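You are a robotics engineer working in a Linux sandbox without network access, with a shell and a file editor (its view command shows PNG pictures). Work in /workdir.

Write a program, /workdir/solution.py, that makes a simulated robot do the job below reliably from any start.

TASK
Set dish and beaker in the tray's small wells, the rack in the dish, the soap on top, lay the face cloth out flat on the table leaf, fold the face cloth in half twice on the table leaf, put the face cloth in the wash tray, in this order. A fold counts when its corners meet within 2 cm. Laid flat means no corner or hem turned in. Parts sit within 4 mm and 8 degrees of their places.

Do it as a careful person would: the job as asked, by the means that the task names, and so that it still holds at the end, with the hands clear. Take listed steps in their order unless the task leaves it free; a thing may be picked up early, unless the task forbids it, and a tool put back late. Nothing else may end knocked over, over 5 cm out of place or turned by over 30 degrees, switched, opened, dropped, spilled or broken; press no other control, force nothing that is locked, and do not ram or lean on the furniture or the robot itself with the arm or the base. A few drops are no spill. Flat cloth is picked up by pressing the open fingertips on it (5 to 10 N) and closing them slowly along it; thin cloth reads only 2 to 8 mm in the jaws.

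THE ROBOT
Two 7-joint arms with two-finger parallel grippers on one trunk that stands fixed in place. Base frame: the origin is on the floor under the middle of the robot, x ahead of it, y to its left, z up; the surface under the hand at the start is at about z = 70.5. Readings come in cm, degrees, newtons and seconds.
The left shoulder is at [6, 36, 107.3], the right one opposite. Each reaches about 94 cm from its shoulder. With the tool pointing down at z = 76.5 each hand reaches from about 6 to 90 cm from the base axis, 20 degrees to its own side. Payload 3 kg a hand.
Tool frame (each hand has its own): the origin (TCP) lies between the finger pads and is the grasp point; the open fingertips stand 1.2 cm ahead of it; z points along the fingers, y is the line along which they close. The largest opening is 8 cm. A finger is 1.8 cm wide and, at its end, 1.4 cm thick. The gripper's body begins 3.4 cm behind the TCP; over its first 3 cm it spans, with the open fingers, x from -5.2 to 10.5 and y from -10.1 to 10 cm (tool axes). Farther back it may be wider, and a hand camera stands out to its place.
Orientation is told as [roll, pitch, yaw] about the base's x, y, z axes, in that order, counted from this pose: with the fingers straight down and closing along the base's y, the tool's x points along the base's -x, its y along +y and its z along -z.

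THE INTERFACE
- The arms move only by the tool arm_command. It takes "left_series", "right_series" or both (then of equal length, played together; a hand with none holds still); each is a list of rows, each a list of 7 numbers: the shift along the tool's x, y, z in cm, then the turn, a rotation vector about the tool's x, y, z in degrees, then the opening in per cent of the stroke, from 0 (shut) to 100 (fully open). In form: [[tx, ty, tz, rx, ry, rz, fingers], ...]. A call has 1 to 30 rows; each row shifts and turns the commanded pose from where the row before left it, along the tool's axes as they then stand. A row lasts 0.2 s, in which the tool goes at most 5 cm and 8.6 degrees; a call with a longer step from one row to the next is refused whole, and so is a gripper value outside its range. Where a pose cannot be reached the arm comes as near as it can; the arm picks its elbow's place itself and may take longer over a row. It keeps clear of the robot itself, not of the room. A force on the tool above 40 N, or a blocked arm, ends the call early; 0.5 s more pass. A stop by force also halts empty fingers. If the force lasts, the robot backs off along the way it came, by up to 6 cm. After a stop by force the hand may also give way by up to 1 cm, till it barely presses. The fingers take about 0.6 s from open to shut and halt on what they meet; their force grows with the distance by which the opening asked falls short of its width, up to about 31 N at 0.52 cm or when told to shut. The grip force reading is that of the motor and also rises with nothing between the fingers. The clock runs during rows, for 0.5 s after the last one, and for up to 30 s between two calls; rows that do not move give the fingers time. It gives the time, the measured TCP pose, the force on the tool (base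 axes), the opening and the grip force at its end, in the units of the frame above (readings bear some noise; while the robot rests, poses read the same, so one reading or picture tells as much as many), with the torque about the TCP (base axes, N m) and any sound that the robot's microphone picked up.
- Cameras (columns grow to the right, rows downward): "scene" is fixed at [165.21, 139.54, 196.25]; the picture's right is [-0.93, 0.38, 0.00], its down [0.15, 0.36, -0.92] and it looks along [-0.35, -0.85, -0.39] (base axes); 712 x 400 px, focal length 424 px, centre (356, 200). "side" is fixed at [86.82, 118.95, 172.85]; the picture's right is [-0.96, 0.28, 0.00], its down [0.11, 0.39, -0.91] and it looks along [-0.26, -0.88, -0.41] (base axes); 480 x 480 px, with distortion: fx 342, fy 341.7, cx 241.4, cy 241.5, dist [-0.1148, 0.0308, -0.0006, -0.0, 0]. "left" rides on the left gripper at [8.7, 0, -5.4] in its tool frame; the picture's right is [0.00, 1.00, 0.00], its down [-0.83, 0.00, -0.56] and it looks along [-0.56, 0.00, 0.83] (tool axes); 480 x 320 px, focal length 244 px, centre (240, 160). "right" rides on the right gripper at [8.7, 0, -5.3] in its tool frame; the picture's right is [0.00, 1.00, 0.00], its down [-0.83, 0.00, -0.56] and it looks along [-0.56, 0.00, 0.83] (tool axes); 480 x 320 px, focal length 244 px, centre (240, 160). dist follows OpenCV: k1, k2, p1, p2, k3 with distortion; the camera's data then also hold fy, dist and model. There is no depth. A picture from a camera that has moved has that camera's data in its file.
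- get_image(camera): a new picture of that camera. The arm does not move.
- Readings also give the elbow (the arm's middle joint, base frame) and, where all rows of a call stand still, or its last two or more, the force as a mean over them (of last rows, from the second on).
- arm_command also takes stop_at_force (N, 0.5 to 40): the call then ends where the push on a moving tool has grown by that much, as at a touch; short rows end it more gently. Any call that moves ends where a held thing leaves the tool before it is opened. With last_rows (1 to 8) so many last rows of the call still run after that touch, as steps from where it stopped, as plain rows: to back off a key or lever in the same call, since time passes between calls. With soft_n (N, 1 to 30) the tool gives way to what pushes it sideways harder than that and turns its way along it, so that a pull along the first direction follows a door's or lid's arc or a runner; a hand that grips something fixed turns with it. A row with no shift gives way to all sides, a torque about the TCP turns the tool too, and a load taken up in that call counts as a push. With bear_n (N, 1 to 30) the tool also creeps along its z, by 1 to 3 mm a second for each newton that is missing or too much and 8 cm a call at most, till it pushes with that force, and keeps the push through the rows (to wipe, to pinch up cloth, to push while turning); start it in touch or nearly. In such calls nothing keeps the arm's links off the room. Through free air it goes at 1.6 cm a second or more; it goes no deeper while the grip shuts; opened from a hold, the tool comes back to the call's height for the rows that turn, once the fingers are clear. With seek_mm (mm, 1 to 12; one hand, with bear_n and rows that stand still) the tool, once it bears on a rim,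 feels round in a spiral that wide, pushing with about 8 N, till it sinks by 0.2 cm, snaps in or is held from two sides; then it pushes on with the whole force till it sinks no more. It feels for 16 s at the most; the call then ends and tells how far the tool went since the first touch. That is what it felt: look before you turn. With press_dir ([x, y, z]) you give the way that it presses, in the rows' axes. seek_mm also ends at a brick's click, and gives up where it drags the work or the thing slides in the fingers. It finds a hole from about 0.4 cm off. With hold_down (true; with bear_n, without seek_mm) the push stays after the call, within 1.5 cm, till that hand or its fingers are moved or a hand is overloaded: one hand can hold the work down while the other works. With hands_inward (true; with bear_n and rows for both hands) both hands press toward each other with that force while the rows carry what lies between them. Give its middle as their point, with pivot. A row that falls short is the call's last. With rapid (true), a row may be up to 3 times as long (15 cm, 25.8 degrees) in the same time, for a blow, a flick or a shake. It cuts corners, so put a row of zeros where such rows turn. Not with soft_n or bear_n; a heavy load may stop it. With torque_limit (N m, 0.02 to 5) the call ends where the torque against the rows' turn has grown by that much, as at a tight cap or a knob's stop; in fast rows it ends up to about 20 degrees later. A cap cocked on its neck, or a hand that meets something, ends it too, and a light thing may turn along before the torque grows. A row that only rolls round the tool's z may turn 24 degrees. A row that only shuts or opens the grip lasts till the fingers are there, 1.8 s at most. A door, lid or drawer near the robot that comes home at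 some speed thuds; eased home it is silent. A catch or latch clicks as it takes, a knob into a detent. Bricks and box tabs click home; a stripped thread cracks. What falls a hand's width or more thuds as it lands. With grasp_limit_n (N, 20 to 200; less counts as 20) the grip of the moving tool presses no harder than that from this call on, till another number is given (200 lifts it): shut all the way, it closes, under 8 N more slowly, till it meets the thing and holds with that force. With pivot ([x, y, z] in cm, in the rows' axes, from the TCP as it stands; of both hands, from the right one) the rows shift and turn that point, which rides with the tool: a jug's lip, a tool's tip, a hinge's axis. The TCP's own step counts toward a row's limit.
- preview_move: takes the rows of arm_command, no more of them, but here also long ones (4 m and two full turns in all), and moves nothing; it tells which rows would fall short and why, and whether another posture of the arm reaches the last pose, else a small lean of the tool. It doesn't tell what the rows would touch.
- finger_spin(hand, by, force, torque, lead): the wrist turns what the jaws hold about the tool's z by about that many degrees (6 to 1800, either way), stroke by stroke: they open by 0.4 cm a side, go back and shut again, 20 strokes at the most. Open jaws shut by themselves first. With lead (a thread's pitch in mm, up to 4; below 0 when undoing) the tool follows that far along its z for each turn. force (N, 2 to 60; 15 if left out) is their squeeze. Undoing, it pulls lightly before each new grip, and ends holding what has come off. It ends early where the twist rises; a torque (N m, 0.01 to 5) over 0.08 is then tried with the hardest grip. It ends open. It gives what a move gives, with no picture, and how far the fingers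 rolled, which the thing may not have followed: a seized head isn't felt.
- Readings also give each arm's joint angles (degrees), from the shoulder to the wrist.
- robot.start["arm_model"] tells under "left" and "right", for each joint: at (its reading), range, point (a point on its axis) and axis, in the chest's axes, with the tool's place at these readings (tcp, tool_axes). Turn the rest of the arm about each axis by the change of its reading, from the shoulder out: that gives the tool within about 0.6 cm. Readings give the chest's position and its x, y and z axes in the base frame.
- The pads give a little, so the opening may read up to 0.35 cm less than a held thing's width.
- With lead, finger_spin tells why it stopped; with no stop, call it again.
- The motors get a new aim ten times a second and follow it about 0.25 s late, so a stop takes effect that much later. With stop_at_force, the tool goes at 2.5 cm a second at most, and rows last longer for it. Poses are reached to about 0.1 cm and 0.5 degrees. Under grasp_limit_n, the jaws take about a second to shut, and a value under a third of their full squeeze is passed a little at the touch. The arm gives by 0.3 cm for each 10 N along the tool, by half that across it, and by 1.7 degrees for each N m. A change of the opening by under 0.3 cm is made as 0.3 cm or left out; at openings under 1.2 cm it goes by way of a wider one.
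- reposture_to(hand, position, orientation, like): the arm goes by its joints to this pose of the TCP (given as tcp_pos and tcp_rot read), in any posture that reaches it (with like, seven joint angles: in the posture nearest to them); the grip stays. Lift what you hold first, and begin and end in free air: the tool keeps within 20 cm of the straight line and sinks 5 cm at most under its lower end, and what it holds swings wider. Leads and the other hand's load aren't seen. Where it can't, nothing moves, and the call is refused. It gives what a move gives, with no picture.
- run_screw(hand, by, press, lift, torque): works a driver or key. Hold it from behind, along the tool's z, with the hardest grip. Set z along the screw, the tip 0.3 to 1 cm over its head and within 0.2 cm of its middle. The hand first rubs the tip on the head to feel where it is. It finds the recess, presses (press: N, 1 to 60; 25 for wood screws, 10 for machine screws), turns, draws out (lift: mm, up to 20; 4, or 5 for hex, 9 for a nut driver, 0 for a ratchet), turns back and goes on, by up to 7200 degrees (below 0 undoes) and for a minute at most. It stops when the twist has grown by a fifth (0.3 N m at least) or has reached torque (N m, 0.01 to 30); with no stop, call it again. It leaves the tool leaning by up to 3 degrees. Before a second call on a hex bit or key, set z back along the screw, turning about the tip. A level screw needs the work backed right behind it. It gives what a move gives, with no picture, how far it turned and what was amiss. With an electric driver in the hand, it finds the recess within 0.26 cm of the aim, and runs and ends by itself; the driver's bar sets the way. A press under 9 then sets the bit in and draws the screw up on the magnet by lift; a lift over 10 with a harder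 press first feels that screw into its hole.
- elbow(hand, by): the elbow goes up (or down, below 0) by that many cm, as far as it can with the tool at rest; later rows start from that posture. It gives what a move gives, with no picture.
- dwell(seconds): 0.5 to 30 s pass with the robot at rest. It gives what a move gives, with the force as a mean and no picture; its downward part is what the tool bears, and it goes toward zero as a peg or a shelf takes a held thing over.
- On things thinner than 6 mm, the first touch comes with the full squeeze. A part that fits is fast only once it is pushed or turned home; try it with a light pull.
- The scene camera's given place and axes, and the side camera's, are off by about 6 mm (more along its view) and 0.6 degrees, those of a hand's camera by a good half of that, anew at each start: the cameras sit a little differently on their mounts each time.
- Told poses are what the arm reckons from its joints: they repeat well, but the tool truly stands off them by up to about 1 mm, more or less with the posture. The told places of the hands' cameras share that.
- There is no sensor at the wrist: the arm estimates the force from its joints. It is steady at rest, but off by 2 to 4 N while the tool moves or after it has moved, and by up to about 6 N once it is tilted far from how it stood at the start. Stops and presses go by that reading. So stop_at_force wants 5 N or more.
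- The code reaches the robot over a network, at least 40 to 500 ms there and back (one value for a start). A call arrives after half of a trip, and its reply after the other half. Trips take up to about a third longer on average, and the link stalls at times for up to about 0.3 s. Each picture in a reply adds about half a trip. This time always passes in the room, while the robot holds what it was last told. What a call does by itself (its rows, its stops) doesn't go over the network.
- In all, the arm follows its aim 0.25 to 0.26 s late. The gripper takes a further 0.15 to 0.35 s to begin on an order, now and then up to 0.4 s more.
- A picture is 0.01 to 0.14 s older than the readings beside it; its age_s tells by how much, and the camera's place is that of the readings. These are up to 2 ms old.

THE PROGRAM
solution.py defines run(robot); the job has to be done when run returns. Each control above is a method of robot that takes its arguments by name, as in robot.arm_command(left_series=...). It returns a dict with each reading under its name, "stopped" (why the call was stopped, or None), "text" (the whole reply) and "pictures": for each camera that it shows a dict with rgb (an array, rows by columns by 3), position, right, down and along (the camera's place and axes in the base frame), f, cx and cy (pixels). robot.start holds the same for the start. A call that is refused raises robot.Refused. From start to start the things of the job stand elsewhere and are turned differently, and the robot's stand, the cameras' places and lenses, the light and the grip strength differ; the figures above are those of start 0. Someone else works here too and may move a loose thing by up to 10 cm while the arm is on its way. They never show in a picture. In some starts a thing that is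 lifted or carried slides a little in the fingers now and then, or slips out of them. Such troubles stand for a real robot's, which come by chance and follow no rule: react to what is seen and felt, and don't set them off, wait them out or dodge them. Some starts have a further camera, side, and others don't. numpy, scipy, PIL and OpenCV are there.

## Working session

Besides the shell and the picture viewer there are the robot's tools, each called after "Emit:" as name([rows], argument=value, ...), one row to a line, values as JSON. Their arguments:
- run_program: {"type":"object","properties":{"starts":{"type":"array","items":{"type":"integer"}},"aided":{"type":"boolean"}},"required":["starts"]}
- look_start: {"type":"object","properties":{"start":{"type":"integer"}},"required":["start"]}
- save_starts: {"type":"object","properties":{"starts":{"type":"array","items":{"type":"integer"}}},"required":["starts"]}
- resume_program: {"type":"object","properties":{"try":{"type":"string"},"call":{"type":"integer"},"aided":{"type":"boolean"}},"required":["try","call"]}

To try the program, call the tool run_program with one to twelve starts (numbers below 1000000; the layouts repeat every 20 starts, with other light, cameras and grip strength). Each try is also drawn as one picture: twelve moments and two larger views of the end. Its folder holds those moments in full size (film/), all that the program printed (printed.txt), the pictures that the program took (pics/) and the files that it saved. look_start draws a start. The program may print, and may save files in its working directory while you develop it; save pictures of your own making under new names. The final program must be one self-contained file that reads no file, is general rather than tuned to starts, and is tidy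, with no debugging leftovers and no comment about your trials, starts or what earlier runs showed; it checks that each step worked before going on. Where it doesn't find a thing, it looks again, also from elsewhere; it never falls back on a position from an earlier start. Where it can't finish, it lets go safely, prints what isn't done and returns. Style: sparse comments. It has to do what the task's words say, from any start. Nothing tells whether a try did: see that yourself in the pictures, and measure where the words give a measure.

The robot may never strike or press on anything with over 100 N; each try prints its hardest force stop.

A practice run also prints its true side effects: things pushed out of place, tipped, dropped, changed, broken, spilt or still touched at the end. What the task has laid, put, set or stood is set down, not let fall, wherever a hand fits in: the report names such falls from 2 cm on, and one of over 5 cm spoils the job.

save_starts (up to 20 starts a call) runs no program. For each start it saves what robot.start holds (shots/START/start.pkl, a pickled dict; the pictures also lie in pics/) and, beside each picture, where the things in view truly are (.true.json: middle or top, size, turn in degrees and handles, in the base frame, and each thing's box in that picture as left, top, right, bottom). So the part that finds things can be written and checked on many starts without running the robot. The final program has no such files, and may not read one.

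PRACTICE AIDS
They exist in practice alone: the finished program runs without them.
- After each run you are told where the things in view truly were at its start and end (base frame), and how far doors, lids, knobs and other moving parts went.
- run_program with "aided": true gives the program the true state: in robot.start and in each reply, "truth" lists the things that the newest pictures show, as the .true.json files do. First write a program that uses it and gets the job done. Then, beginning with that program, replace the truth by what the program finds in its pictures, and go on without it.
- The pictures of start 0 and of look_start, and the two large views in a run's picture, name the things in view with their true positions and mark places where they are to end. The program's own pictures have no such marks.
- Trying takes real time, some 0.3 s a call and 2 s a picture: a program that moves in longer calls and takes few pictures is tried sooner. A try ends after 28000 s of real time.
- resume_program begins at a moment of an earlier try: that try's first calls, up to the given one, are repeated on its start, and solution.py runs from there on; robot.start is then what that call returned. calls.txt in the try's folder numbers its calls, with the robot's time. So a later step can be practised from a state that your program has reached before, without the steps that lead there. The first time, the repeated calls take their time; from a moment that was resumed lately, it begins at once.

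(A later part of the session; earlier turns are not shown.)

```bash
cd /workdir; cat > tools_list.py <<'E'
import json,pickle,glob,numpy as np,cv2
for s in range(20):
    st=pickle.load(open(f'shots/{s}/start.pkl','rb'))
    print('==',s,list(st['pictures']), st['left_tcp_pos'],st['left_tcp_rot'],st['right_tcp_pos'],st['right_tcp_rot'],st['chest position'])
    seen={}
    for f in glob.glob(f'shots/{s}/pics/*.true.json'):
        for t in json.load(open(f))['things']:
            t.pop('box',None)
            seen[(t['name'],'top' in t)]=t
    for k in sorted(seen):
        t=seen[k]
        print('   ',{a:b for a,b in t.items() if a not in('tilt','corners')})
E
python3 tools_list.py; python3 -c "
import pickle
st=pickle.load(open('/workdir/shots/0/start.pkl','rb'))
for k,v in st.items():
    if k!='pictures': print(k,v)
print({k:(v if k!='rgb' else v.shape) for k,v in st['pictures']['left'].items()})
"
```

```text
== 0 ['scene', 'right', 'left', 'side'] [52.42, 27.92, 97.58] [0.0, 0.0, 0.0] [56.47, -12.69, 102.5] [0.0, 0.0, 0.0] [0.02, -0.01, 107.3]
    {'name': 'bar of soap', 'centre': [65.1, 5.9, 71.6], 'size': [6.8, 4.2, 2.2], 'yaw': -90.0, 'foot_top_z': [70.5, 72.7]}
    {'name': 'beaker', 'centre': [71.6, 15.9, 74.5], 'size': [5.4, 5.4, 8.0], 'yaw': -96.0, 'foot_top_z': [70.5, 78.5]}
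    {'name': 'face cloth', 'centre': [51.2, 6.8, 72.8], 'top_z': 77.0, 'own_corners': [[47.7, 18.6, 70.8], [44.6, 8.2, 70.8], [53.2, -7.0, 70.8], [50.4, 17.5, 72.0]], 'lies_open': 0.26}
    {'name': 'soap dish', 'centre': [74.4, 4.2, 71.7], 'size': [9.0, 5.8, 2.4], 'yaw': -24.0, 'foot_top_z': [70.5, 72.9]}
    {'name': 'soap rack', 'centre': [69.2, -13.2, 71.3], 'size': [7.8, 4.6, 1.6], 'yaw': 6.0, 'foot_top_z': [70.5, 72.1]}
    {'name': 'table leaf', 'top': [60.5, -14.5, 70.5], 'size': [117.0, 35.0], 'yaw': -90.0}
    {'name': 'wash tray', 'centre': [59.5, 31.5, 71.5], 'size': [21.0, 29.0, 2.0], 'yaw': -90.0, 'foot_top_z': [70.5, 72.5]}
    {'name': 'wash tray', 'top': [55.5, 31.5, 71.1], 'size': [19.5, 19.5], 'yaw': -90.0}
== 1 ['scene', 'right', 'left', 'side'] [58.51, 25.59, 96.22] [0.0, 0.0, 0.0] [63.73, -20.64, 102.61] [0.0, 0.0, 0.0] [0.0, -0.01, 107.3]
    {'name': 'bar of soap', 'centre': [65.7, 5.4, 71.6], 'size': [6.8, 4.2, 2.2], 'yaw': -103.0, 'foot_top_z': [70.5, 72.7]}
    {'name': 'beaker', 'centre': [61.9, 15.4, 74.5], 'size': [5.4, 5.4, 8.0], 'yaw': -91.0, 'foot_top_z': [70.5, 78.5]}
    {'name': 'cotton wipe', 'centre': [91.9, -39.8, 73.1], 'top_z': 73.6, 'own_corners': [[91.9, -44.1, 72.9], [95.7, -38.7, 72.9], [95.9, -38.5, 73.2], [92.1, -43.9, 73.2]], 'lies_open': 0.57}
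    {'name': 'face cloth', 'centre': [50.7, 6.1, 72.3], 'top_z': 75.9, 'own_corners': [[44.6, 18.2, 70.8], [43.3, 6.9, 70.9], [57.2, -8.0, 70.8], [52.3, 18.8, 72.1]], 'lies_open': 0.39}
    {'name': 'soap dish', 'centre': [74.8, 7.8, 71.7], 'size': [9.0, 5.8, 2.4], 'yaw': -85.0, 'foot_top_z': [70.5, 72.9]}
    {'name': 'soap rack', 'centre': [68.0, -8.8, 71.3], 'size': [7.8, 4.6, 1.6], 'yaw': -35.0, 'foot_top_z': [70.5, 72.1]}
    {'name': 'table leaf', 'top': [60.5, -14.5, 70.5], 'size': [117.0, 35.0], 'yaw': -90.0}
    {'name': 'wash tray', 'centre': [59.5, 31.5, 71.5], 'size': [21.0, 29.0, 2.0], 'yaw': -90.0, 'foot_top_z': [70.5, 72.5]}
    {'name': 'wash tray', 'top': [55.5, 31.5, 71.1], 'size': [19.5, 19.5], 'yaw': -90.0}
== 2 ['scene', 'right', 'left', 'side'] [59.52, 36.34, 103.69] [0.0, 0.0, 0.0] [59.85, -18.43, 95.22] [-0.1, 0.0, 0.0] [0.01, -0.02, 107.31]
    {'name': 'bar of soap', 'centre': [52.8, -4.4, 71.6], 'size': [6.8, 4.2, 2.2], 'yaw': 167.0, 'foot_top_z': [70.5, 72.7]}
    {'name': 'beaker', 'centre': [55.5, 19.1, 74.5], 'size': [5.4, 5.4, 8.0], 'yaw': -93.0, 'foot_top_z': [70.5, 78.5]}
    {'name': 'cotton wipe', 'centre': [81.6, -34.6, 72.6], 'top_z': 72.9, 'own_corners': [[81.6, -30.4, 72.6], [77.8, -35.7, 72.4], [77.6, -36.0, 72.7], [81.5, -30.6, 72.9]], 'lies_open': 0.58}
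    {'name': 'face cloth', 'centre': [42.6, 9.3, 72.4], 'top_z': 75.9, 'own_corners': [[39.5, 19.5, 70.8], [34.9, 9.6, 70.8], [44.5, -4.8, 70.8], [45.0, 20.6, 72.5]], 'lies_open': 0.34}
    {'name': 'small drawer', 'centre': [84.2, -26.2, 71.9], 'size': [7.8, 13.4, 2.8], 'yaw': -119.0, 'foot_top_z': [70.5, 73.3], 'handles': [[78.6, -23.1, 72.0]]}
    {'name': 'soap dish', 'centre': [59.2, 11.6, 71.7], 'size': [9.0, 5.8, 2.4], 'yaw': -177.0, 'foot_top_z': [70.5, 72.9]}
    {'name': 'soap rack', 'centre': [65.2, -0.9, 71.3], 'size': [7.8, 4.6, 1.6], 'yaw': 53.0, 'foot_top_z': [70.5, 72.1]}
    {'name': 'table leaf', 'top': [50.5, -9.5, 70.5], 'size': [117.0, 35.0], 'yaw': -90.0}
    {'name': 'wash tray', 'centre': [49.5, 36.5, 71.5], 'size': [21.0, 29.0, 2.0], 'yaw': -90.0, 'foot_top_z': [70.5, 72.5]}
    {'name': 'wash tray', 'top': [45.5, 36.5, 71.1], 'size': [19.5, 19.5], 'yaw': -90.0}
== 3 ['scene', 'right', 'left', 'side'] [56.34, 34.13, 100.13] [0.0, 0.0, 0.0] [60.23, -25.36, 103.15] [0.0, 0.0, 0.0] [0.0, 0.01, 107.29]
    {'name': 'bar of soap', 'centre': [62.0, -13.4, 71.6], 'size': [6.8, 4.2, 2.2], 'yaw': -15.0, 'foot_top_z': [70.5, 72.7]}
    {'name': 'beaker', 'centre': [62.5, 16.0, 74.5], 'size': [5.4, 5.4, 8.0], 'yaw': -84.0, 'foot_top_z': [70.5, 78.5]}
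    {'name': 'cotton wipe', 'centre': [92.6, -30.3, 72.6], 'top_z': 73.0, 'own_corners': [[93.1, -34.6, 72.4], [96.3, -28.8, 72.4], [96.4, -28.5, 72.6], [93.2, -34.3, 72.7]], 'lies_open': 0.57}
    {'name': 'face cloth', 'centre': [50.9, 0.8, 72.8], 'top_z': 77.5, 'own_corners': [[46.2, 12.4, 70.8], [44.0, 1.2, 71.0], [53.9, -13.6, 70.8], [46.4, 9.8, 74.9]], 'lies_open': 0.26}
    {'name': 'soap dish', 'centre': [73.6, 12.7, 71.7], 'size': [9.0, 5.8, 2.4], 'yaw': -96.0, 'foot_top_z': [70.5, 72.9]}
    {'name': 'soap rack', 'centre': [72.3, -0.4, 71.3], 'size': [7.8, 4.6, 1.6], 'yaw': 49.0, 'foot_top_z': [70.5, 72.1]}
    {'name': 'table leaf', 'top': [60.5, -14.5, 70.5], 'size': [117.0, 35.0], 'yaw': -90.0}
    {'name': 'wash tray', 'centre': [59.5, 31.5, 71.5], 'size': [21.0, 29.0, 2.0], 'yaw': -90.0, 'foot_top_z': [70.5, 72.5]}
    {'name': 'wash tray', 'top': [55.5, 31.5, 71.1], 'size': [19.5, 19.5], 'yaw': -90.0}
== 4 ['scene', 'right', 'left', 'side'] [48.02, 6.93, 101.81] [0.0, 0.0, 0.1] [44.34, -35.25, 95.22] [0.0, -0.1, 0.1] [0.0, 0.01, 107.29]
    {'name': 'bar of soap', 'centre': [60.0, -15.1, 71.6], 'size': [6.8, 4.2, 2.2], 'yaw': -104.0, 'foot_top_z': [70.5, 72.7]}
    {'name': 'beaker', 'centre': [56.9, 0.9, 74.5], 'size': [5.4, 5.4, 8.0], 'yaw': -102.0, 'foot_top_z': [70.5, 78.5]}
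    {'name': 'face cloth', 'centre': [45.9, -8.1, 72.9], 'top_z': 79.3, 'own_corners': [[41.3, 4.1, 70.8], [39.1, -6.8, 70.8], [49.2, -21.7, 70.8], [44.8, 1.6, 75.7]], 'lies_open': 0.27}
    {'name': 'soap dish', 'centre': [69.0, -5.7, 71.7], 'size': [9.0, 5.8, 2.4], 'yaw': -103.0, 'foot_top_z': [70.5, 72.9]}
    {'name': 'soap rack', 'centre': [66.1, -28.9, 71.3], 'size': [7.8, 4.6, 1.6], 'yaw': 17.0, 'foot_top_z': [70.5, 72.1]}
    {'name': 'table leaf', 'top': [55.5, -29.5, 70.5], 'size': [117.0, 35.0], 'yaw': -90.0}
    {'name': 'wash tray', 'centre': [54.5, 16.5, 71.5], 'size': [21.0, 29.0, 2.0], 'yaw': -90.0, 'foot_top_z': [70.5, 72.5]}
    {'name': 'wash tray', 'top': [50.5, 16.5, 71.1], 'size': [19.5, 19.5], 'yaw': -90.0}
== 5 ['scene', 'right', 'left', 'side'] [61.87, 20.47, 104.15] [0.1, 0.0, -0.2] [59.32, -24.15, 104.3] [0.0, 0.0, 0.0] [0.01, -0.0, 107.31]
    {'name': 'bar of soap', 'centre': [59.8, -10.7, 71.6], 'size': [6.8, 4.2, 2.2], 'yaw': -98.0, 'foot_top_z': [70.5, 72.7]}
    {'name': 'beaker', 'centre': [60.5, 9.2, 74.5], 'size': [5.4, 5.4, 8.0], 'yaw': -98.0, 'foot_top_z': [70.5, 78.5]}
    {'name': 'cotton wipe', 'centre': [87.5, -35.4, 71.5], 'top_z': 71.7, 'own_corners': [[88.1, -39.6, 71.4], [91.2, -33.8, 71.3], [91.3, -33.6, 71.6], [88.2, -39.4, 71.6]], 'lies_open': 0.57}
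    {'name': 'face cloth', 'centre': [47.4, -3.1, 72.5], 'top_z': 76.0, 'own_corners': [[42.3, 8.6, 70.8], [39.1, -3.6, 71.0], [51.5, -17.1, 70.8], [49.4, 6.2, 71.6]], 'lies_open': 0.34}
    {'name': 'soap dish', 'centre': [69.0, 9.4, 71.7], 'size': [9.0, 5.8, 2.4], 'yaw': -94.0, 'foot_top_z': [70.5, 72.9]}
    {'name': 'soap rack', 'centre': [67.4, -9.7, 71.3], 'size': [7.8, 4.6, 1.6], 'yaw': -87.0, 'foot_top_z': [70.5, 72.1]}
    {'name': 'table leaf', 'top': [55.5, -19.5, 70.5], 'size': [117.0, 35.0], 'yaw': -90.0}
    {'name': 'wash tray', 'centre': [54.5, 26.5, 71.5], 'size': [21.0, 29.0, 2.0], 'yaw': -90.0, 'foot_top_z': [70.5, 72.5]}
    {'name': 'wash tray', 'top': [50.5, 26.5, 71.1], 'size': [19.5, 19.5], 'yaw': -90.0}
== 6 ['scene', 'right', 'left', 'side'] [46.75, 34.8, 99.81] [0.0, 0.0, 0.1] [58.92, -15.5, 94.36] [0.0, 0.0, 0.0] [0.0, -0.0, 107.29]
    {'name': 'bar of soap', 'centre': [65.9, 11.4, 71.6], 'size': [6.8, 4.2, 2.2], 'yaw': -69.0, 'foot_top_z': [70.5, 72.7]}
    {'name': 'beaker', 'centre': [60.2, 21.6, 74.5], 'size': [5.4, 5.4, 8.0], 'yaw': -88.0, 'foot_top_z': [70.5, 78.5]}
    {'name': 'cotton wipe', 'centre': [91.6, -34.6, 72.6], 'top_z': 72.9, 'own_corners': [[91.6, -30.4, 72.6], [87.8, -35.7, 72.4], [87.6, -36.0, 72.7], [91.5, -30.6, 72.9]], 'lies_open': 0.58}
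    {'name': 'face cloth', 'centre': [52.6, 9.3, 72.4], 'top_z': 75.9, 'own_corners': [[49.5, 19.5, 70.8], [44.9, 9.6, 70.8], [54.5, -4.8, 70.8], [55.0, 20.6, 72.5]], 'lies_open': 0.34}
    {'name': 'small drawer', 'centre': [94.2, -26.2, 71.9], 'size': [7.8, 13.4, 2.8], 'yaw': -119.0, 'foot_top_z': [70.5, 73.3], 'handles': [[88.6, -23.1, 72.0]]}
    {'name': 'soap dish', 'centre': [73.8, 13.3, 71.7], 'size': [9.0, 5.8, 2.4], 'yaw': 90.0, 'foot_top_z': [70.5, 72.9]}
    {'name': 'soap rack', 'centre': [63.4, -8.8, 71.3], 'size': [7.8, 4.6, 1.6], 'yaw': 149.0, 'foot_top_z': [70.5, 72.1]}
    {'name': 'table leaf', 'top': [60.5, -9.5, 70.5], 'size': [117.0, 35.0], 'yaw': -90.0}
    {'name': 'wash tray', 'centre': [59.5, 36.5, 71.5], 'size': [21.0, 29.0, 2.0], 'yaw': -90.0, 'foot_top_z': [70.5, 72.5]}
    {'name': 'wash tray', 'top': [55.5, 36.5, 71.1], 'size': [19.5, 19.5], 'yaw': -90.0}
== 7 ['scene', 'right', 'left', 'side'] [62.04, 30.91, 100.4] [0.0, 0.0, 0.0] [55.24, -18.49, 104.98] [0.0, 0.0, 0.0] [0.0, 0.01, 107.29]
    {'name': 'bar of soap', 'centre': [66.0, 1.8, 71.6], 'size': [6.8, 4.2, 2.2], 'yaw': -69.0, 'foot_top_z': [70.5, 72.7]}
    {'name': 'beaker', 'centre': [64.3, 11.8, 74.5], 'size': [5.4, 5.4, 8.0], 'yaw': -82.0, 'foot_top_z': [70.5, 78.5]}
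    {'name': 'face cloth', 'centre': [52.6, 4.3, 72.4], 'top_z': 75.9, 'own_corners': [[49.5, 14.5, 70.8], [44.9, 4.6, 70.8], [54.5, -9.8, 70.8], [55.0, 15.6, 72.5]], 'lies_open': 0.34}
    {'name': 'soap dish', 'centre': [74.1, 12.9, 71.7], 'size': [9.0, 5.8, 2.4], 'yaw': -83.0, 'foot_top_z': [70.5, 72.9]}
    {'name': 'soap rack', 'centre': [68.9, -9.9, 71.3], 'size': [7.8, 4.6, 1.6], 'yaw': 80.0, 'foot_top_z': [70.5, 72.1]}
    {'name': 'table leaf', 'top': [60.5, -14.5, 70.5], 'size': [117.0, 35.0], 'yaw': -90.0}
    {'name': 'wash tray', 'centre': [59.5, 31.5, 71.5], 'size': [21.0, 29.0, 2.0], 'yaw': -90.0, 'foot_top_z': [70.5, 72.5]}
    {'name': 'wash tray', 'top': [55.5, 31.5, 71.1], 'size': [19.5, 19.5], 'yaw': -90.0}
== 8 ['scene', 'right', 'left', 'side'] [62.45, 21.63, 96.86] [0.0, 0.0, 0.0] [52.23, -23.02, 99.34] [-0.1, 0.1, -0.1] [0.0, 0.01, 107.31]
    {'name': 'bar of soap', 'centre': [64.5, -8.9, 71.6], 'size': [6.8, 4.2, 2.2], 'yaw': -95.0, 'foot_top_z': [70.5, 72.7]}
    {'name': 'beaker', 'centre': [64.8, 5.9, 74.5], 'size': [5.4, 5.4, 8.0], 'yaw': -94.0, 'foot_top_z': [70.5, 78.5]}
    {'name': 'face cloth', 'centre': [49.4, -3.6, 72.9], 'top_z': 77.3, 'own_corners': [[46.4, 7.7, 70.8], [42.6, -2.7, 71.0], [52.3, -17.3, 70.8], [44.3, 3.3, 74.5]], 'lies_open': 0.25}
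    {'name': 'soap dish', 'centre': [72.7, -0.2, 71.7], 'size': [9.0, 5.8, 2.4], 'yaw': -91.0, 'foot_top_z': [70.5, 72.9]}
    {'name': 'soap rack', 'centre': [71.3, -20.7, 71.3], 'size': [7.8, 4.6, 1.6], 'yaw': 31.0, 'foot_top_z': [70.5, 72.1]}
    {'name': 'table leaf', 'top': [60.5, -24.5, 70.5], 'size': [117.0, 35.0], 'yaw': -90.0}
    {'name': 'wash tray', 'centre': [59.5, 21.5, 71.5], 'size': [21.0, 29.0, 2.0], 'yaw': -90.0, 'foot_top_z': [70.5, 72.5]}
    {'name': 'wash tray', 'top': [55.5, 21.5, 71.1], 'size': [19.5, 19.5], 'yaw': -90.0}
== 9 ['scene', 'right', 'left', 'side'] [54.6, 20.07, 103.57] [0.0, 0.0, 0.0] [46.54, -25.42, 98.67] [0.0, 0.0, -0.1] [0.0, 0.0, 107.31]
    {'name': 'bar of soap', 'centre': [64.7, -27.7, 71.6], 'size': [6.8, 4.2, 2.2], 'yaw': 164.0, 'foot_top_z': [70.5, 72.7]}
    {'name': 'beaker', 'centre': [65.5, -0.6, 74.5], 'size': [5.4, 5.4, 8.0], 'yaw': -108.0, 'foot_top_z': [70.5, 78.5]}
    {'name': 'face cloth', 'centre': [52.0, -9.5, 72.3], 'top_z': 76.0, 'own_corners': [[46.8, 2.7, 70.8], [44.0, -9.1, 70.9], [53.6, -23.3, 70.8], [56.1, 2.4, 70.9]], 'lies_open': 0.36}
    {'name': 'soap dish', 'centre': [74.5, 3.1, 71.7], 'size': [9.0, 5.8, 2.4], 'yaw': -87.0, 'foot_top_z': [70.5, 72.9]}
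    {'name': 'soap rack', 'centre': [71.1, -10.3, 71.3], 'size': [7.8, 4.6, 1.6], 'yaw': -92.0, 'foot_top_z': [70.5, 72.1]}
    {'name': 'table leaf', 'top': [60.5, -24.5, 70.5], 'size': [117.0, 35.0], 'yaw': -90.0}
    {'name': 'wash tray', 'centre': [59.5, 21.5, 71.5], 'size': [21.0, 29.0, 2.0], 'yaw': -90.0, 'foot_top_z': [70.5, 72.5]}
    {'name': 'wash tray', 'top': [55.5, 21.5, 71.1], 'size': [19.5, 19.5], 'yaw': -90.0}
== 10 ['scene', 'right', 'left', 'side'] [53.33, 22.36, 101.64] [0.0, 0.1, 0.1] [48.99, -18.34, 102.45] [0.0, 0.0, 0.0] [0.01, 0.01, 107.28]
    {'name': 'bar of soap', 'centre': [50.3, -4.7, 71.6], 'size': [6.8, 4.2, 2.2], 'yaw': -112.0, 'foot_top_z': [70.5, 72.7]}
    {'name': 'beaker', 'centre': [48.8, -14.1, 74.5], 'size': [5.4, 5.4, 8.0], 'yaw': 90.0, 'foot_top_z': [70.5, 78.5]}
    {'name': 'cotton wipe', 'centre': [77.2, -35.1, 72.1], 'top_z': 72.4, 'own_corners': [[76.7, -30.9, 72.1], [73.5, -36.7, 72.0], [73.4, -36.9, 72.2], [76.6, -31.1, 72.4]], 'lies_open': 0.57}
    {'name': 'face cloth', 'centre': [36.6, 1.0, 72.6], 'top_z': 76.1, 'own_corners': [[31.8, 13.5, 70.8], [29.0, 1.4, 71.0], [37.9, -11.0, 70.8], [36.8, 12.7, 72.7]], 'lies_open': 0.32}
    {'name': 'soap dish', 'centre': [59.3, 7.7, 71.7], 'size': [9.0, 5.8, 2.4], 'yaw': -97.0, 'foot_top_z': [70.5, 72.9]}
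    {'name': 'soap rack', 'centre': [50.9, 6.6, 71.3], 'size': [7.8, 4.6, 1.6], 'yaw': -71.0, 'foot_top_z': [70.5, 72.1]}
    {'name': 'table leaf', 'top': [45.5, -19.5, 70.5], 'size': [117.0, 35.0], 'yaw': -90.0}
    {'name': 'wash tray', 'centre': [44.5, 26.5, 71.5], 'size': [21.0, 29.0, 2.0], 'yaw': -90.0, 'foot_top_z': [70.5, 72.5]}
    {'name': 'wash tray', 'top': [40.5, 26.5, 71.1], 'size': [19.5, 19.5], 'yaw': -90.0}
== 11 ['scene', 'right', 'left', 'side'] [49.97, 14.66, 95.23] [0.0, 0.0, 0.0] [56.65, -37.57, 94.71] [0.0, 0.0, 0.0] [0.01, -0.01, 107.31]
    {'name': 'bar of soap', 'centre': [53.6, -23.8, 71.6], 'size': [6.8, 4.2, 2.2], 'yaw': 100.0, 'foot_top_z': [70.5, 72.7]}
    {'name': 'beaker', 'centre': [57.1, -5.5, 74.5], 'size': [5.4, 5.4, 8.0], 'yaw': 86.0, 'foot_top_z': [70.5, 78.5]}
    {'name': 'cotton wipe', 'centre': [81.6, -54.6, 72.6], 'top_z': 72.9, 'own_corners': [[81.6, -50.4, 72.6], [77.7, -55.7, 72.4], [77.6, -56.0, 72.7], [81.5, -50.6, 72.9]], 'lies_open': 0.58}
    {'name': 'face cloth', 'centre': [42.6, -10.7, 72.4], 'top_z': 75.9, 'own_corners': [[39.5, -0.5, 70.8], [34.9, -10.4, 70.8], [44.5, -24.8, 70.8], [45.0, 0.6, 72.5]], 'lies_open': 0.34}
    {'name': 'small drawer', 'centre': [84.2, -46.2, 71.9], 'size': [7.8, 13.4, 2.8], 'yaw': -119.0, 'foot_top_z': [70.5, 73.3], 'handles': [[78.6, -43.1, 72.0]]}
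    {'name': 'soap dish', 'centre': [64.5, -1.3, 71.7], 'size': [9.0, 5.8, 2.4], 'yaw': -90.0, 'foot_top_z': [70.5, 72.9]}
    {'name': 'soap rack', 'centre': [60.9, -14.7, 71.3], 'size': [7.8, 4.6, 1.6], 'yaw': 82.0, 'foot_top_z': [70.5, 72.1]}
    {'name': 'table leaf', 'top': [50.5, -29.5, 70.5], 'size': [117.0, 35.0], 'yaw': -90.0}
    {'name': 'wash tray', 'centre': [49.5, 16.5, 71.5], 'size': [21.0, 29.0, 2.0], 'yaw': -90.0, 'foot_top_z': [70.5, 72.5]}
    {'name': 'wash tray', 'top': [45.5, 16.5, 71.1], 'size': [19.5, 19.5], 'yaw': -90.0}
== 12 ['scene', 'right', 'left', 'side'] [39.96, 32.72, 102.01] [0.0, -0.1, 0.0] [62.75, -18.74, 100.97] [0.0, 0.0, 0.2] [-0.01, 0.0, 107.31]
    {'name': 'bar of soap', 'centre': [59.2, 11.3, 71.6], 'size': [6.8, 4.2, 2.2], 'yaw': -90.0, 'foot_top_z': [70.5, 72.7]}
    {'name': 'beaker', 'centre': [58.2, 20.2, 74.5], 'size': [5.4, 5.4, 8.0], 'yaw': -99.0, 'foot_top_z': [70.5, 78.5]}
    {'name': 'cotton wipe', 'centre': [86.6, -34.6, 72.6], 'top_z': 72.9, 'own_corners': [[86.6, -30.4, 72.6], [82.8, -35.7, 72.4], [82.6, -36.0, 72.7], [86.5, -30.6, 72.9]], 'lies_open': 0.58}
    {'name': 'face cloth', 'centre': [47.0, 12.6, 72.5], 'top_z': 76.3, 'own_corners': [[42.6, 24.5, 70.8], [39.2, 12.7, 71.0], [49.7, -1.9, 70.8], [47.7, 22.9, 71.1]], 'lies_open': 0.34}
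    {'name': 'small drawer', 'centre': [89.2, -26.2, 71.9], 'size': [7.8, 13.4, 2.8], 'yaw': -119.0, 'foot_top_z': [70.5, 73.3], 'handles': [[83.6, -23.1, 72.0]]}
    {'name': 'soap dish', 'centre': [69.7, 15.2, 71.7], 'size': [9.0, 5.8, 2.4], 'yaw': 97.0, 'foot_top_z': [70.5, 72.9]}
    {'name': 'soap rack', 'centre': [54.2, -9.8, 71.3], 'size': [7.8, 4.6, 1.6], 'yaw': 21.0, 'foot_top_z': [70.5, 72.1]}
    {'name': 'table leaf', 'top': [55.5, -9.5, 70.5], 'size': [117.0, 35.0], 'yaw': -90.0}
    {'name': 'wash tray', 'centre': [54.5, 36.5, 71.5], 'size': [21.0, 29.0, 2.0], 'yaw': -90.0, 'foot_top_z': [70.5, 72.5]}
    {'name': 'wash tray', 'top': [50.5, 36.5, 71.1], 'size': [19.5, 19.5], 'yaw': -90.0}
== 13 ['scene', 'right', 'left', 'side'] [60.34, 17.05, 104.57] [0.0, 0.0, 0.0] [48.03, -31.12, 104.75] [0.0, 0.0, 0.0] [0.01, -0.0, 107.3]
    {'name': 'bar of soap', 'centre': [55.2, -10.6, 71.6], 'size': [6.8, 4.2, 2.2], 'yaw': -14.0, 'foot_top_z': [70.5, 72.7]}
    {'name': 'beaker', 'centre': [47.3, -0.5, 74.5], 'size': [5.4, 5.4, 8.0], 'yaw': -101.0, 'foot_top_z': [70.5, 78.5]}
    {'name': 'cotton wipe', 'centre': [74.0, -33.3, 70.7], 'top_z': 70.8, 'own_corners': [[69.9, -38.3, 70.6], [76.4, -39.0, 70.8], [78.0, -28.3, 70.6], [71.5, -27.6, 70.7]], 'lies_open': 1.0}
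    {'name': 'face cloth', 'centre': [35.7, -7.6, 72.5], 'top_z': 76.2, 'own_corners': [[32.5, 2.8, 70.8], [27.8, -7.3, 71.0], [39.8, -22.0, 70.8], [36.3, 2.8, 70.8]], 'lies_open': 0.35}
    {'name': 'soap dish', 'centre': [59.4, -0.6, 71.7], 'size': [9.0, 5.8, 2.4], 'yaw': -80.0, 'foot_top_z': [70.5, 72.9]}
    {'name': 'soap rack', 'centre': [43.1, -28.0, 71.3], 'size': [7.8, 4.6, 1.6], 'yaw': -179.0, 'foot_top_z': [70.5, 72.1]}
    {'name': 'table leaf', 'top': [45.5, -29.5, 70.5], 'size': [117.0, 35.0], 'yaw': -90.0}
    {'name': 'wash tray', 'centre': [44.5, 16.5, 71.5], 'size': [21.0, 29.0, 2.0], 'yaw': -90.0, 'foot_top_z': [70.5, 72.5]}
    {'name': 'wash tray', 'top': [40.5, 16.5, 71.1], 'size': [19.5, 19.5], 'yaw': -90.0}
== 14 ['scene', 'right', 'left', 'side'] [56.04, 36.1, 103.01] [0.0, 0.1, 0.0] [64.26, -11.88, 94.59] [0.0, 0.0, 0.0] [0.01, 0.0, 107.3]
    {'name': 'bar of soap', 'centre': [52.0, 3.1, 71.6], 'size': [6.8, 4.2, 2.2], 'yaw': -102.0, 'foot_top_z': [70.5, 72.7]}
    {'name': 'beaker', 'centre': [49.9, 18.7, 74.5], 'size': [5.4, 5.4, 8.0], 'yaw': -73.0, 'foot_top_z': [70.5, 78.5]}
    {'name': 'cotton wipe', 'centre': [82.1, -27.9, 72.6], 'top_z': 72.9, 'own_corners': [[81.6, -23.7, 72.4], [78.4, -29.5, 72.4], [78.3, -29.7, 72.7], [81.5, -23.9, 72.6]], 'lies_open': 0.57}
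    {'name': 'face cloth', 'centre': [35.4, 5.5, 72.5], 'top_z': 76.4, 'own_corners': [[30.0, 17.6, 70.8], [27.6, 6.6, 70.9], [41.9, -8.5, 70.8], [34.7, 14.8, 73.7]], 'lies_open': 0.35}
    {'name': 'small drawer', 'centre': [79.2, -26.2, 71.9], 'size': [7.8, 13.4, 2.8], 'yaw': -119.0, 'foot_top_z': [70.5, 73.3], 'handles': [[73.6, -23.1, 72.0]]}
    {'name': 'soap dish', 'centre': [59.4, 19.8, 71.7], 'size': [9.0, 5.8, 2.4], 'yaw': -93.0, 'foot_top_z': [70.5, 72.9]}
    {'name': 'soap rack', 'centre': [61.3, 4.8, 71.3], 'size': [7.8, 4.6, 1.6], 'yaw': -71.0, 'foot_top_z': [70.5, 72.1]}
    {'name': 'table leaf', 'top': [45.5, -9.5, 70.5], 'size': [117.0, 35.0], 'yaw': -90.0}
    {'name': 'wash tray', 'centre': [44.5, 36.5, 71.5], 'size': [21.0, 29.0, 2.0], 'yaw': -90.0, 'foot_top_z': [70.5, 72.5]}
    {'name': 'wash tray', 'top': [40.5, 36.5, 71.1], 'size': [19.5, 19.5], 'yaw': -90.0}
== 15 ['scene', 'right', 'left', 'side'] [53.07, 7.95, 94.48] [0.0, 0.0, 0.1] [53.83, -35.59, 101.39] [0.0, 0.1, 0.1] [-0.02, 0.01, 107.3]
    {'name': 'bar of soap', 'centre': [46.8, -29.6, 71.6], 'size': [6.8, 4.2, 2.2], 'yaw': -32.0, 'foot_top_z': [70.5, 72.7]}
    {'name': 'beaker', 'centre': [49.5, 0.1, 74.5], 'size': [5.4, 5.4, 8.0], 'yaw': -99.0, 'foot_top_z': [70.5, 78.5]}
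    {'name': 'cotton wipe', 'centre': [76.6, -54.6, 72.6], 'top_z': 72.9, 'own_corners': [[76.6, -50.4, 72.6], [72.7, -55.7, 72.4], [72.6, -56.0, 72.7], [76.5, -50.6, 72.9]], 'lies_open': 0.58}
    {'name': 'face cloth', 'centre': [38.1, -7.1, 72.3], 'top_z': 75.3, 'own_corners': [[34.3, 2.1, 70.8], [29.9, -9.1, 71.0], [42.4, -21.5, 70.8], [42.7, 5.2, 73.5]], 'lies_open': 0.38}
    {'name': 'small drawer', 'centre': [79.2, -46.2, 71.9], 'size': [7.8, 13.4, 2.8], 'yaw': -119.0, 'foot_top_z': [70.5, 73.3], 'handles': [[73.6, -43.1, 72.0]]}
    {'name': 'soap dish', 'centre': [58.6, -0.4, 71.7], 'size': [9.0, 5.8, 2.4], 'yaw': -90.0, 'foot_top_z': [70.5, 72.9]}
    {'name': 'soap rack', 'centre': [51.9, -11.9, 71.3], 'size': [7.8, 4.6, 1.6], 'yaw': -145.0, 'foot_top_z': [70.5, 72.1]}
    {'name': 'table leaf', 'top': [45.5, -29.5, 70.5], 'size': [117.0, 35.0], 'yaw': -90.0}
    {'name': 'wash tray', 'centre': [44.5, 16.5, 71.5], 'size': [21.0, 29.0, 2.0], 'yaw': -90.0, 'foot_top_z': [70.5, 72.5]}
    {'name': 'wash tray', 'top': [40.5, 16.5, 71.1], 'size': [19.5, 19.5], 'yaw': -90.0}
== 16 ['scene', 'right', 'left', 'side'] [55.75, 20.21, 96.84] [0.0, 0.0, 0.0] [59.62, -22.29, 99.65] [0.0, 0.0, 0.0] [0.0, 0.01, 107.29]
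    {'name': 'bar of soap', 'centre': [55.5, 0.0, 71.6], 'size': [6.8, 4.2, 2.2], 'yaw': -90.0, 'foot_top_z': [70.5, 72.7]}
    {'name': 'beaker', 'centre': [55.6, 10.5, 74.5], 'size': [5.4, 5.4, 8.0], 'yaw': -99.0, 'foot_top_z': [70.5, 78.5]}
    {'name': 'cotton wipe', 'centre': [87.4, -38.1, 73.2], 'top_z': 73.6, 'own_corners': [[88.0, -42.3, 73.4], [91.1, -36.5, 73.0], [91.2, -36.2, 73.3], [88.1, -42.1, 73.6]], 'lies_open': 0.58}
    {'name': 'face cloth', 'centre': [40.7, 2.2, 72.4], 'top_z': 76.3, 'own_corners': [[35.5, 14.7, 70.8], [32.6, 2.7, 71.0], [46.1, -7.8, 70.8], [38.6, 13.4, 73.6]], 'lies_open': 0.37}
    {'name': 'small drawer', 'centre': [84.2, -36.2, 71.9], 'size': [7.8, 13.4, 2.8], 'yaw': -119.0, 'foot_top_z': [70.5, 73.3], 'handles': [[78.6, -33.1, 72.0]]}
    {'name': 'soap dish', 'centre': [63.8, 8.6, 71.7], 'size': [9.0, 5.8, 2.4], 'yaw': -84.0, 'foot_top_z': [70.5, 72.9]}
    {'name': 'soap rack', 'centre': [58.2, -10.7, 71.3], 'size': [7.8, 4.6, 1.6], 'yaw': 25.0, 'foot_top_z': [70.5, 72.1]}
    {'name': 'table leaf', 'top': [50.5, -19.5, 70.5], 'size': [117.0, 35.0], 'yaw': -90.0}
    {'name': 'wash tray', 'centre': [49.5, 26.5, 71.5], 'size': [21.0, 29.0, 2.0], 'yaw': -90.0, 'foot_top_z': [70.5, 72.5]}
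    {'name': 'wash tray', 'top': [45.5, 26.5, 71.1], 'size': [19.5, 19.5], 'yaw': -90.0}
== 17 ['scene', 'right', 'left', 'side'] [51.48, 39.37, 96.53] [0.0, 0.0, 0.0] [52.05, -12.23, 94.94] [0.0, 0.0, 0.0] [0.01, -0.01, 107.3]
    {'name': 'bar of soap', 'centre': [55.0, 10.8, 71.6], 'size': [6.8, 4.2, 2.2], 'yaw': -87.0, 'foot_top_z': [70.5, 72.7]}
    {'name': 'beaker', 'centre': [53.4, 19.1, 74.5], 'size': [5.4, 5.4, 8.0], 'yaw': -94.0, 'foot_top_z': [70.5, 78.5]}
    {'name': 'cotton wipe', 'centre': [81.6, -34.6, 72.6], 'top_z': 72.9, 'own_corners': [[81.6, -30.4, 72.6], [77.8, -35.7, 72.4], [77.6, -36.0, 72.7], [81.5, -30.6, 72.9]], 'lies_open': 0.58}
    {'name': 'face cloth', 'centre': [39.9, 5.1, 72.4], 'top_z': 76.0, 'own_corners': [[37.0, 15.7, 70.8], [32.0, 6.1, 70.8], [43.0, -9.4, 70.8], [41.7, 15.4, 73.7]], 'lies_open': 0.35}
    {'name': 'small drawer', 'centre': [84.2, -26.2, 71.9], 'size': [7.8, 13.4, 2.8], 'yaw': -119.0, 'foot_top_z': [70.5, 73.3], 'handles': [[78.6, -23.1, 72.0]]}
    {'name': 'soap dish', 'centre': [63.6, 13.9, 71.7], 'size': [9.0, 5.8, 2.4], 'yaw': -79.0, 'foot_top_z': [70.5, 72.9]}
    {'name': 'soap rack', 'centre': [55.4, -6.8, 71.3], 'size': [7.8, 4.6, 1.6], 'yaw': -66.0, 'foot_top_z': [70.5, 72.1]}
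    {'name': 'table leaf', 'top': [50.5, -9.5, 70.5], 'size': [117.0, 35.0], 'yaw': -90.0}
    {'name': 'wash tray', 'centre': [49.5, 36.5, 71.5], 'size': [21.0, 29.0, 2.0], 'yaw': -90.0, 'foot_top_z': [70.5, 72.5]}
    {'name': 'wash tray', 'top': [45.5, 36.5, 71.1], 'size': [19.5, 19.5], 'yaw': -90.0}
== 18 ['scene', 'right', 'left', 'side'] [63.55, 24.78, 100.44] [0.1, 0.0, -0.3] [57.69, -19.16, 94.74] [0.0, -0.2, -0.1] [-0.01, -0.0, 107.29]
    {'name': 'bar of soap', 'centre': [56.3, -18.1, 71.6], 'size': [6.8, 4.2, 2.2], 'yaw': 59.0, 'foot_top_z': [70.5, 72.7]}
    {'name': 'beaker', 'centre': [60.2, 8.7, 74.5], 'size': [5.4, 5.4, 8.0], 'yaw': -89.0, 'foot_top_z': [70.5, 78.5]}
    {'name': 'cotton wipe', 'centre': [86.6, -44.6, 72.6], 'top_z': 72.9, 'own_corners': [[86.6, -40.4, 72.6], [82.7, -45.7, 72.4], [82.6, -46.0, 72.7], [86.5, -40.6, 72.9]], 'lies_open': 0.58}
    {'name': 'face cloth', 'centre': [46.1, 2.7, 72.4], 'top_z': 75.4, 'own_corners': [[40.5, 15.1, 70.8], [38.2, 3.2, 70.8], [48.8, -11.7, 70.8], [51.8, 14.0, 73.4]], 'lies_open': 0.38}
    {'name': 'small drawer', 'centre': [89.2, -36.2, 71.9], 'size': [7.8, 13.4, 2.8], 'yaw': -119.0, 'foot_top_z': [70.5, 73.3], 'handles': [[83.6, -33.1, 72.0]]}
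    {'name': 'soap dish', 'centre': [71.0, 5.3, 71.7], 'size': [9.0, 5.8, 2.4], 'yaw': 93.0, 'foot_top_z': [70.5, 72.9]}
    {'name': 'soap rack', 'centre': [66.1, -4.7, 71.3], 'size': [7.8, 4.6, 1.6], 'yaw': -9.0, 'foot_top_z': [70.5, 72.1]}
    {'name': 'table leaf', 'top': [55.5, -19.5, 70.5], 'size': [117.0, 35.0], 'yaw': -90.0}
    {'name': 'wash tray', 'centre': [54.5, 26.5, 71.5], 'size': [21.0, 29.0, 2.0], 'yaw': -90.0, 'foot_top_z': [70.5, 72.5]}
    {'name': 'wash tray', 'top': [50.5, 26.5, 71.1], 'size': [19.5, 19.5], 'yaw': -90.0}
== 19 ['scene', 'right', 'left', 'side'] [48.17, 26.84, 99.46] [0.0, 0.0, 0.0] [60.51, -15.86, 97.59] [0.0, 0.0, -0.1] [0.0, -0.01, 107.29]
    {'name': 'bar of soap', 'centre': [70.2, 4.5, 71.6], 'size': [6.8, 4.2, 2.2], 'yaw': -90.0, 'foot_top_z': [70.5, 72.7]}
    {'name': 'beaker', 'centre': [66.9, 15.1, 74.5], 'size': [5.4, 5.4, 8.0], 'yaw': -103.0, 'foot_top_z': [70.5, 78.5]}
    {'name': 'cotton wipe', 'centre': [94.0, -18.3, 70.7], 'top_z': 70.8, 'own_corners': [[89.9, -23.3, 70.6], [96.4, -23.9, 70.8], [98.1, -13.2, 70.6], [91.5, -12.6, 70.7]], 'lies_open': 1.0}
    {'name': 'face cloth', 'centre': [58.2, -1.0, 72.4], 'top_z': 76.0, 'own_corners': [[51.2, 11.3, 70.8], [49.9, -1.4, 70.8], [64.6, -15.4, 70.8], [58.2, 7.5, 71.9]], 'lies_open': 0.37}
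    {'name': 'soap dish', 'centre': [79.4, 11.3, 71.7], 'size': [9.0, 5.8, 2.4], 'yaw': -81.0, 'foot_top_z': [70.5, 72.9]}
    {'name': 'soap rack', 'centre': [71.9, -17.8, 71.3], 'size': [7.8, 4.6, 1.6], 'yaw': -87.0, 'foot_top_z': [70.5, 72.1]}
    {'name': 'table leaf', 'top': [65.5, -14.5, 70.5], 'size': [117.0, 35.0], 'yaw': -90.0}
    {'name': 'wash tray', 'centre': [64.5, 31.5, 71.5], 'size': [21.0, 29.0, 2.0], 'yaw': -90.0, 'foot_top_z': [70.5, 72.5]}
    {'name': 'wash tray', 'top': [60.5, 31.5, 71.1], 'size': [19.5, 19.5], 'yaw': -90.0}
stopped None
text clock: 0.0
left_tcp_pos: [52.42, 27.92, 97.58]
left_tcp_rot: [0.0, 0.0, 0.0]
left_force: [0.0, 0.0, 0.0]
left_wrist_torque: [0.0, 0.0, 0.0]
left_finger_gap: 8.01
left_grasp_force: 0.1
left_joint angles: [5.0, -5.4, 4.8, 140.2, 0.6, 45.1, 9.4]
left_elbow: [11.2, 34.79, 139.49]
right_tcp_pos: [56.47, -12.69, 102.5]
right_tcp_rot: [0.0, 0.0, 0.0]
right_force: [0.0, 0.0, 0.0]
right_wrist_torque: [0.0, 0.0, 0.0]
right_finger_gap: 8.01
right_grasp_force: 0.0
right_joint angles: [19.9, 4.1, 5.0, 120.5, -0.4, 55.3, 25.1]
right_elbow: [15.6, -31.79, 138.2]
chest position: [0.02, -0.01, 107.3]
chest axes: [[1.0, -0.0002, 0.0], [0.0002, 1.0, 0.0], [0.0, 0.0, 1.0]]
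clock 0.0
left_tcp_pos [52.42, 27.92, 97.58]
left_tcp_rot [0.0, 0.0, 0.0]
left_force [0.0, 0.0, 0.0]
left_wrist_torque [0.0, 0.0, 0.0]
left_finger_gap 8.01
left_grasp_force 0.1
left_joint angles [5.0, -5.4, 4.8, 140.2, 0.6, 45.1, 9.4]
left_elbow [11.2, 34.79, 139.49]
right_tcp_pos [56.47, -12.69, 102.5]
right_tcp_rot [0.0, 0.0, 0.0]
right_force [0.0, 0.0, 0.0]
right_wrist_torque [0.0, 0.0, 0.0]
right_finger_gap 8.01
right_grasp_force 0.0
right_joint angles [19.9, 4.1, 5.0, 120.5, -0.4, 55.3, 25.1]
right_elbow [15.6, -31.79, 138.2]
chest position [0.02, -0.01, 107.3]
chest axes [[1.0, -0.0002, 0.0], [0.0002, 1.0, 0.0], [0.0, 0.0, 1.0]]
arm_model {'left': {'at': [5.02, -5.36, 4.83, 140.23, 0.63, 45.15, 9.42], 'range': [[-164.0, 164.0], [-99.0, 99.0], [-164.0, 164.0], [6.0, 174.0], [-164.0, 164.0], [-33.0, 179.0], [-209.0, 119.0]], 'point': [[6.0, 36.0, 0.0], [6.0, 36.0, 0.0], [3.06, 36.26, 31.46], [11.15, 34.85, 32.23], [43.72, 29.37, 10.98], [43.72, 29.37, 10.98], [52.4, 27.94, 0.27]], 'axis': [[0.0, 0.0, -1.0], [0.0876, 0.9962, 0.0], [0.0931, -0.0082, -0.9956], [0.1708, 0.9853, 0.0079], [-0.699, 0.1155, 0.7057], [0.1632, 0.9866, 0.0001], [0.0006, -0.0002, 1.0]], 'slides': [False, False, False, False, False, False, False], 'tcp': [52.39, 27.94, -9.73], 'tool_axes': [[-1.0, -0.0005, 0.0006], [-0.0005, 1.0, 0.0002], [-0.0006, 0.0002, -1.0]]}, 'right': {'at': [19.89, 4.14, 4.99, 120.53, -0.44, 55.29, 25.15], 'range': [[-164.0, 164.0], [-99.0, 99.0], [-164.0, 164.0], [6.0, 174.0], [-164.0, 164.0], [-33.0, 179.0], [-209.0, 119.0]], 'point': [[6.0, -36.0, 0.0], [6.0, -36.0, 0.0], [8.15, -35.22, 31.52], [15.61, -31.76, 30.92], [48.48, -16.42, 15.87], [48.48, -16.42, 15.87], [56.46, -12.68, 5.18]], 'axis': [[0.0, 0.0, 1.0], [-0.3402, 0.9404, 0.0], [0.068, 0.0246, 0.9974], [-0.4205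, 0.9073, 0.0063], [0.7447, 0.3491, -0.5687], [-0.4245, 0.9054, 0.0], [0.0008, 0.0004, -1.0]], 'slides': [False, False, False, False, False, False, False], 'tcp': [56.47, -12.67, -4.82], 'tool_axes': [[-1.0, 0.0006, -0.0008], [0.0006, 1.0, 0.0004], [0.0008, 0.0004, -1.0]]}}
{'position': array([ 43.73,  27.96, 102.85]), 'right': array([-1.7e-03,  1.0e+00,  8.0e-04]), 'down': array([0.8271, 0.0009, 0.5621]), 'along': array([ 0.5621,  0.0016, -0.8271]), 'f': 243.6, 'cx': 240.0, 'cy': 160.0, 'age_s': 0.032, 'rgb': (320, 480, 3)}
```

```bash
cd /workdir; mkdir -p v; cat > mont.py <<'E'
import sys,cv2,numpy as np
def mont(files,out,cols=4,scale=1.0,labels=None):
    ims=[cv2.imread(f) if isinstance(f,str) else f for f in files]
    h=max(i.shape[0] for i in ims); w=max(i.shape[1] for i in ims)
    rows=(len(ims)+cols-1)//cols
    H,W=int(h*scale),int(w*scale)
    M=np.zeros((rows*H,cols*W,3),np.uint8)
    for k,i in enumerate(ims):
        i=cv2.resize(i,None,fx=scale,fy=scale,interpolation=cv2.INTER_CUBIC if scale>1 else cv2.INTER_AREA)[:H,:W].copy()
        if labels: cv2.putText(i,str(labels[k]),(3,14),0,0.5,(0,255,255),1)
        M[k//cols*H:k//cols*H+i.shape[0],k%cols*W:k%cols*W+i.shape[1]]=i
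    cv2.imwrite(out,M)
if __name__=='__main__':
    import os
    out,cols,scale=sys.argv[1],int(sys.argv[2]),float(sys.argv[3])
    mont(sys.argv[4:],out,cols,scale,[os.path.basename(f) for f in sys.argv[4:]])
E
python3 -c "
from mont import *
mont([f'shots/{s}/pics/000_right.png' for s in range(20)],'v/r.png',4,1.0,list(range(20)))
mont([f'shots/{s}/pics/000_left.png' for s in range(20)],'v/l.png',4,1.0,list(range(20)))
mont([f'shots/{s}/pics/000_scene.png' for s in range(20)],'v/s.png',4,0.7,list(range(20)))
"
```

```text
(no output)
```

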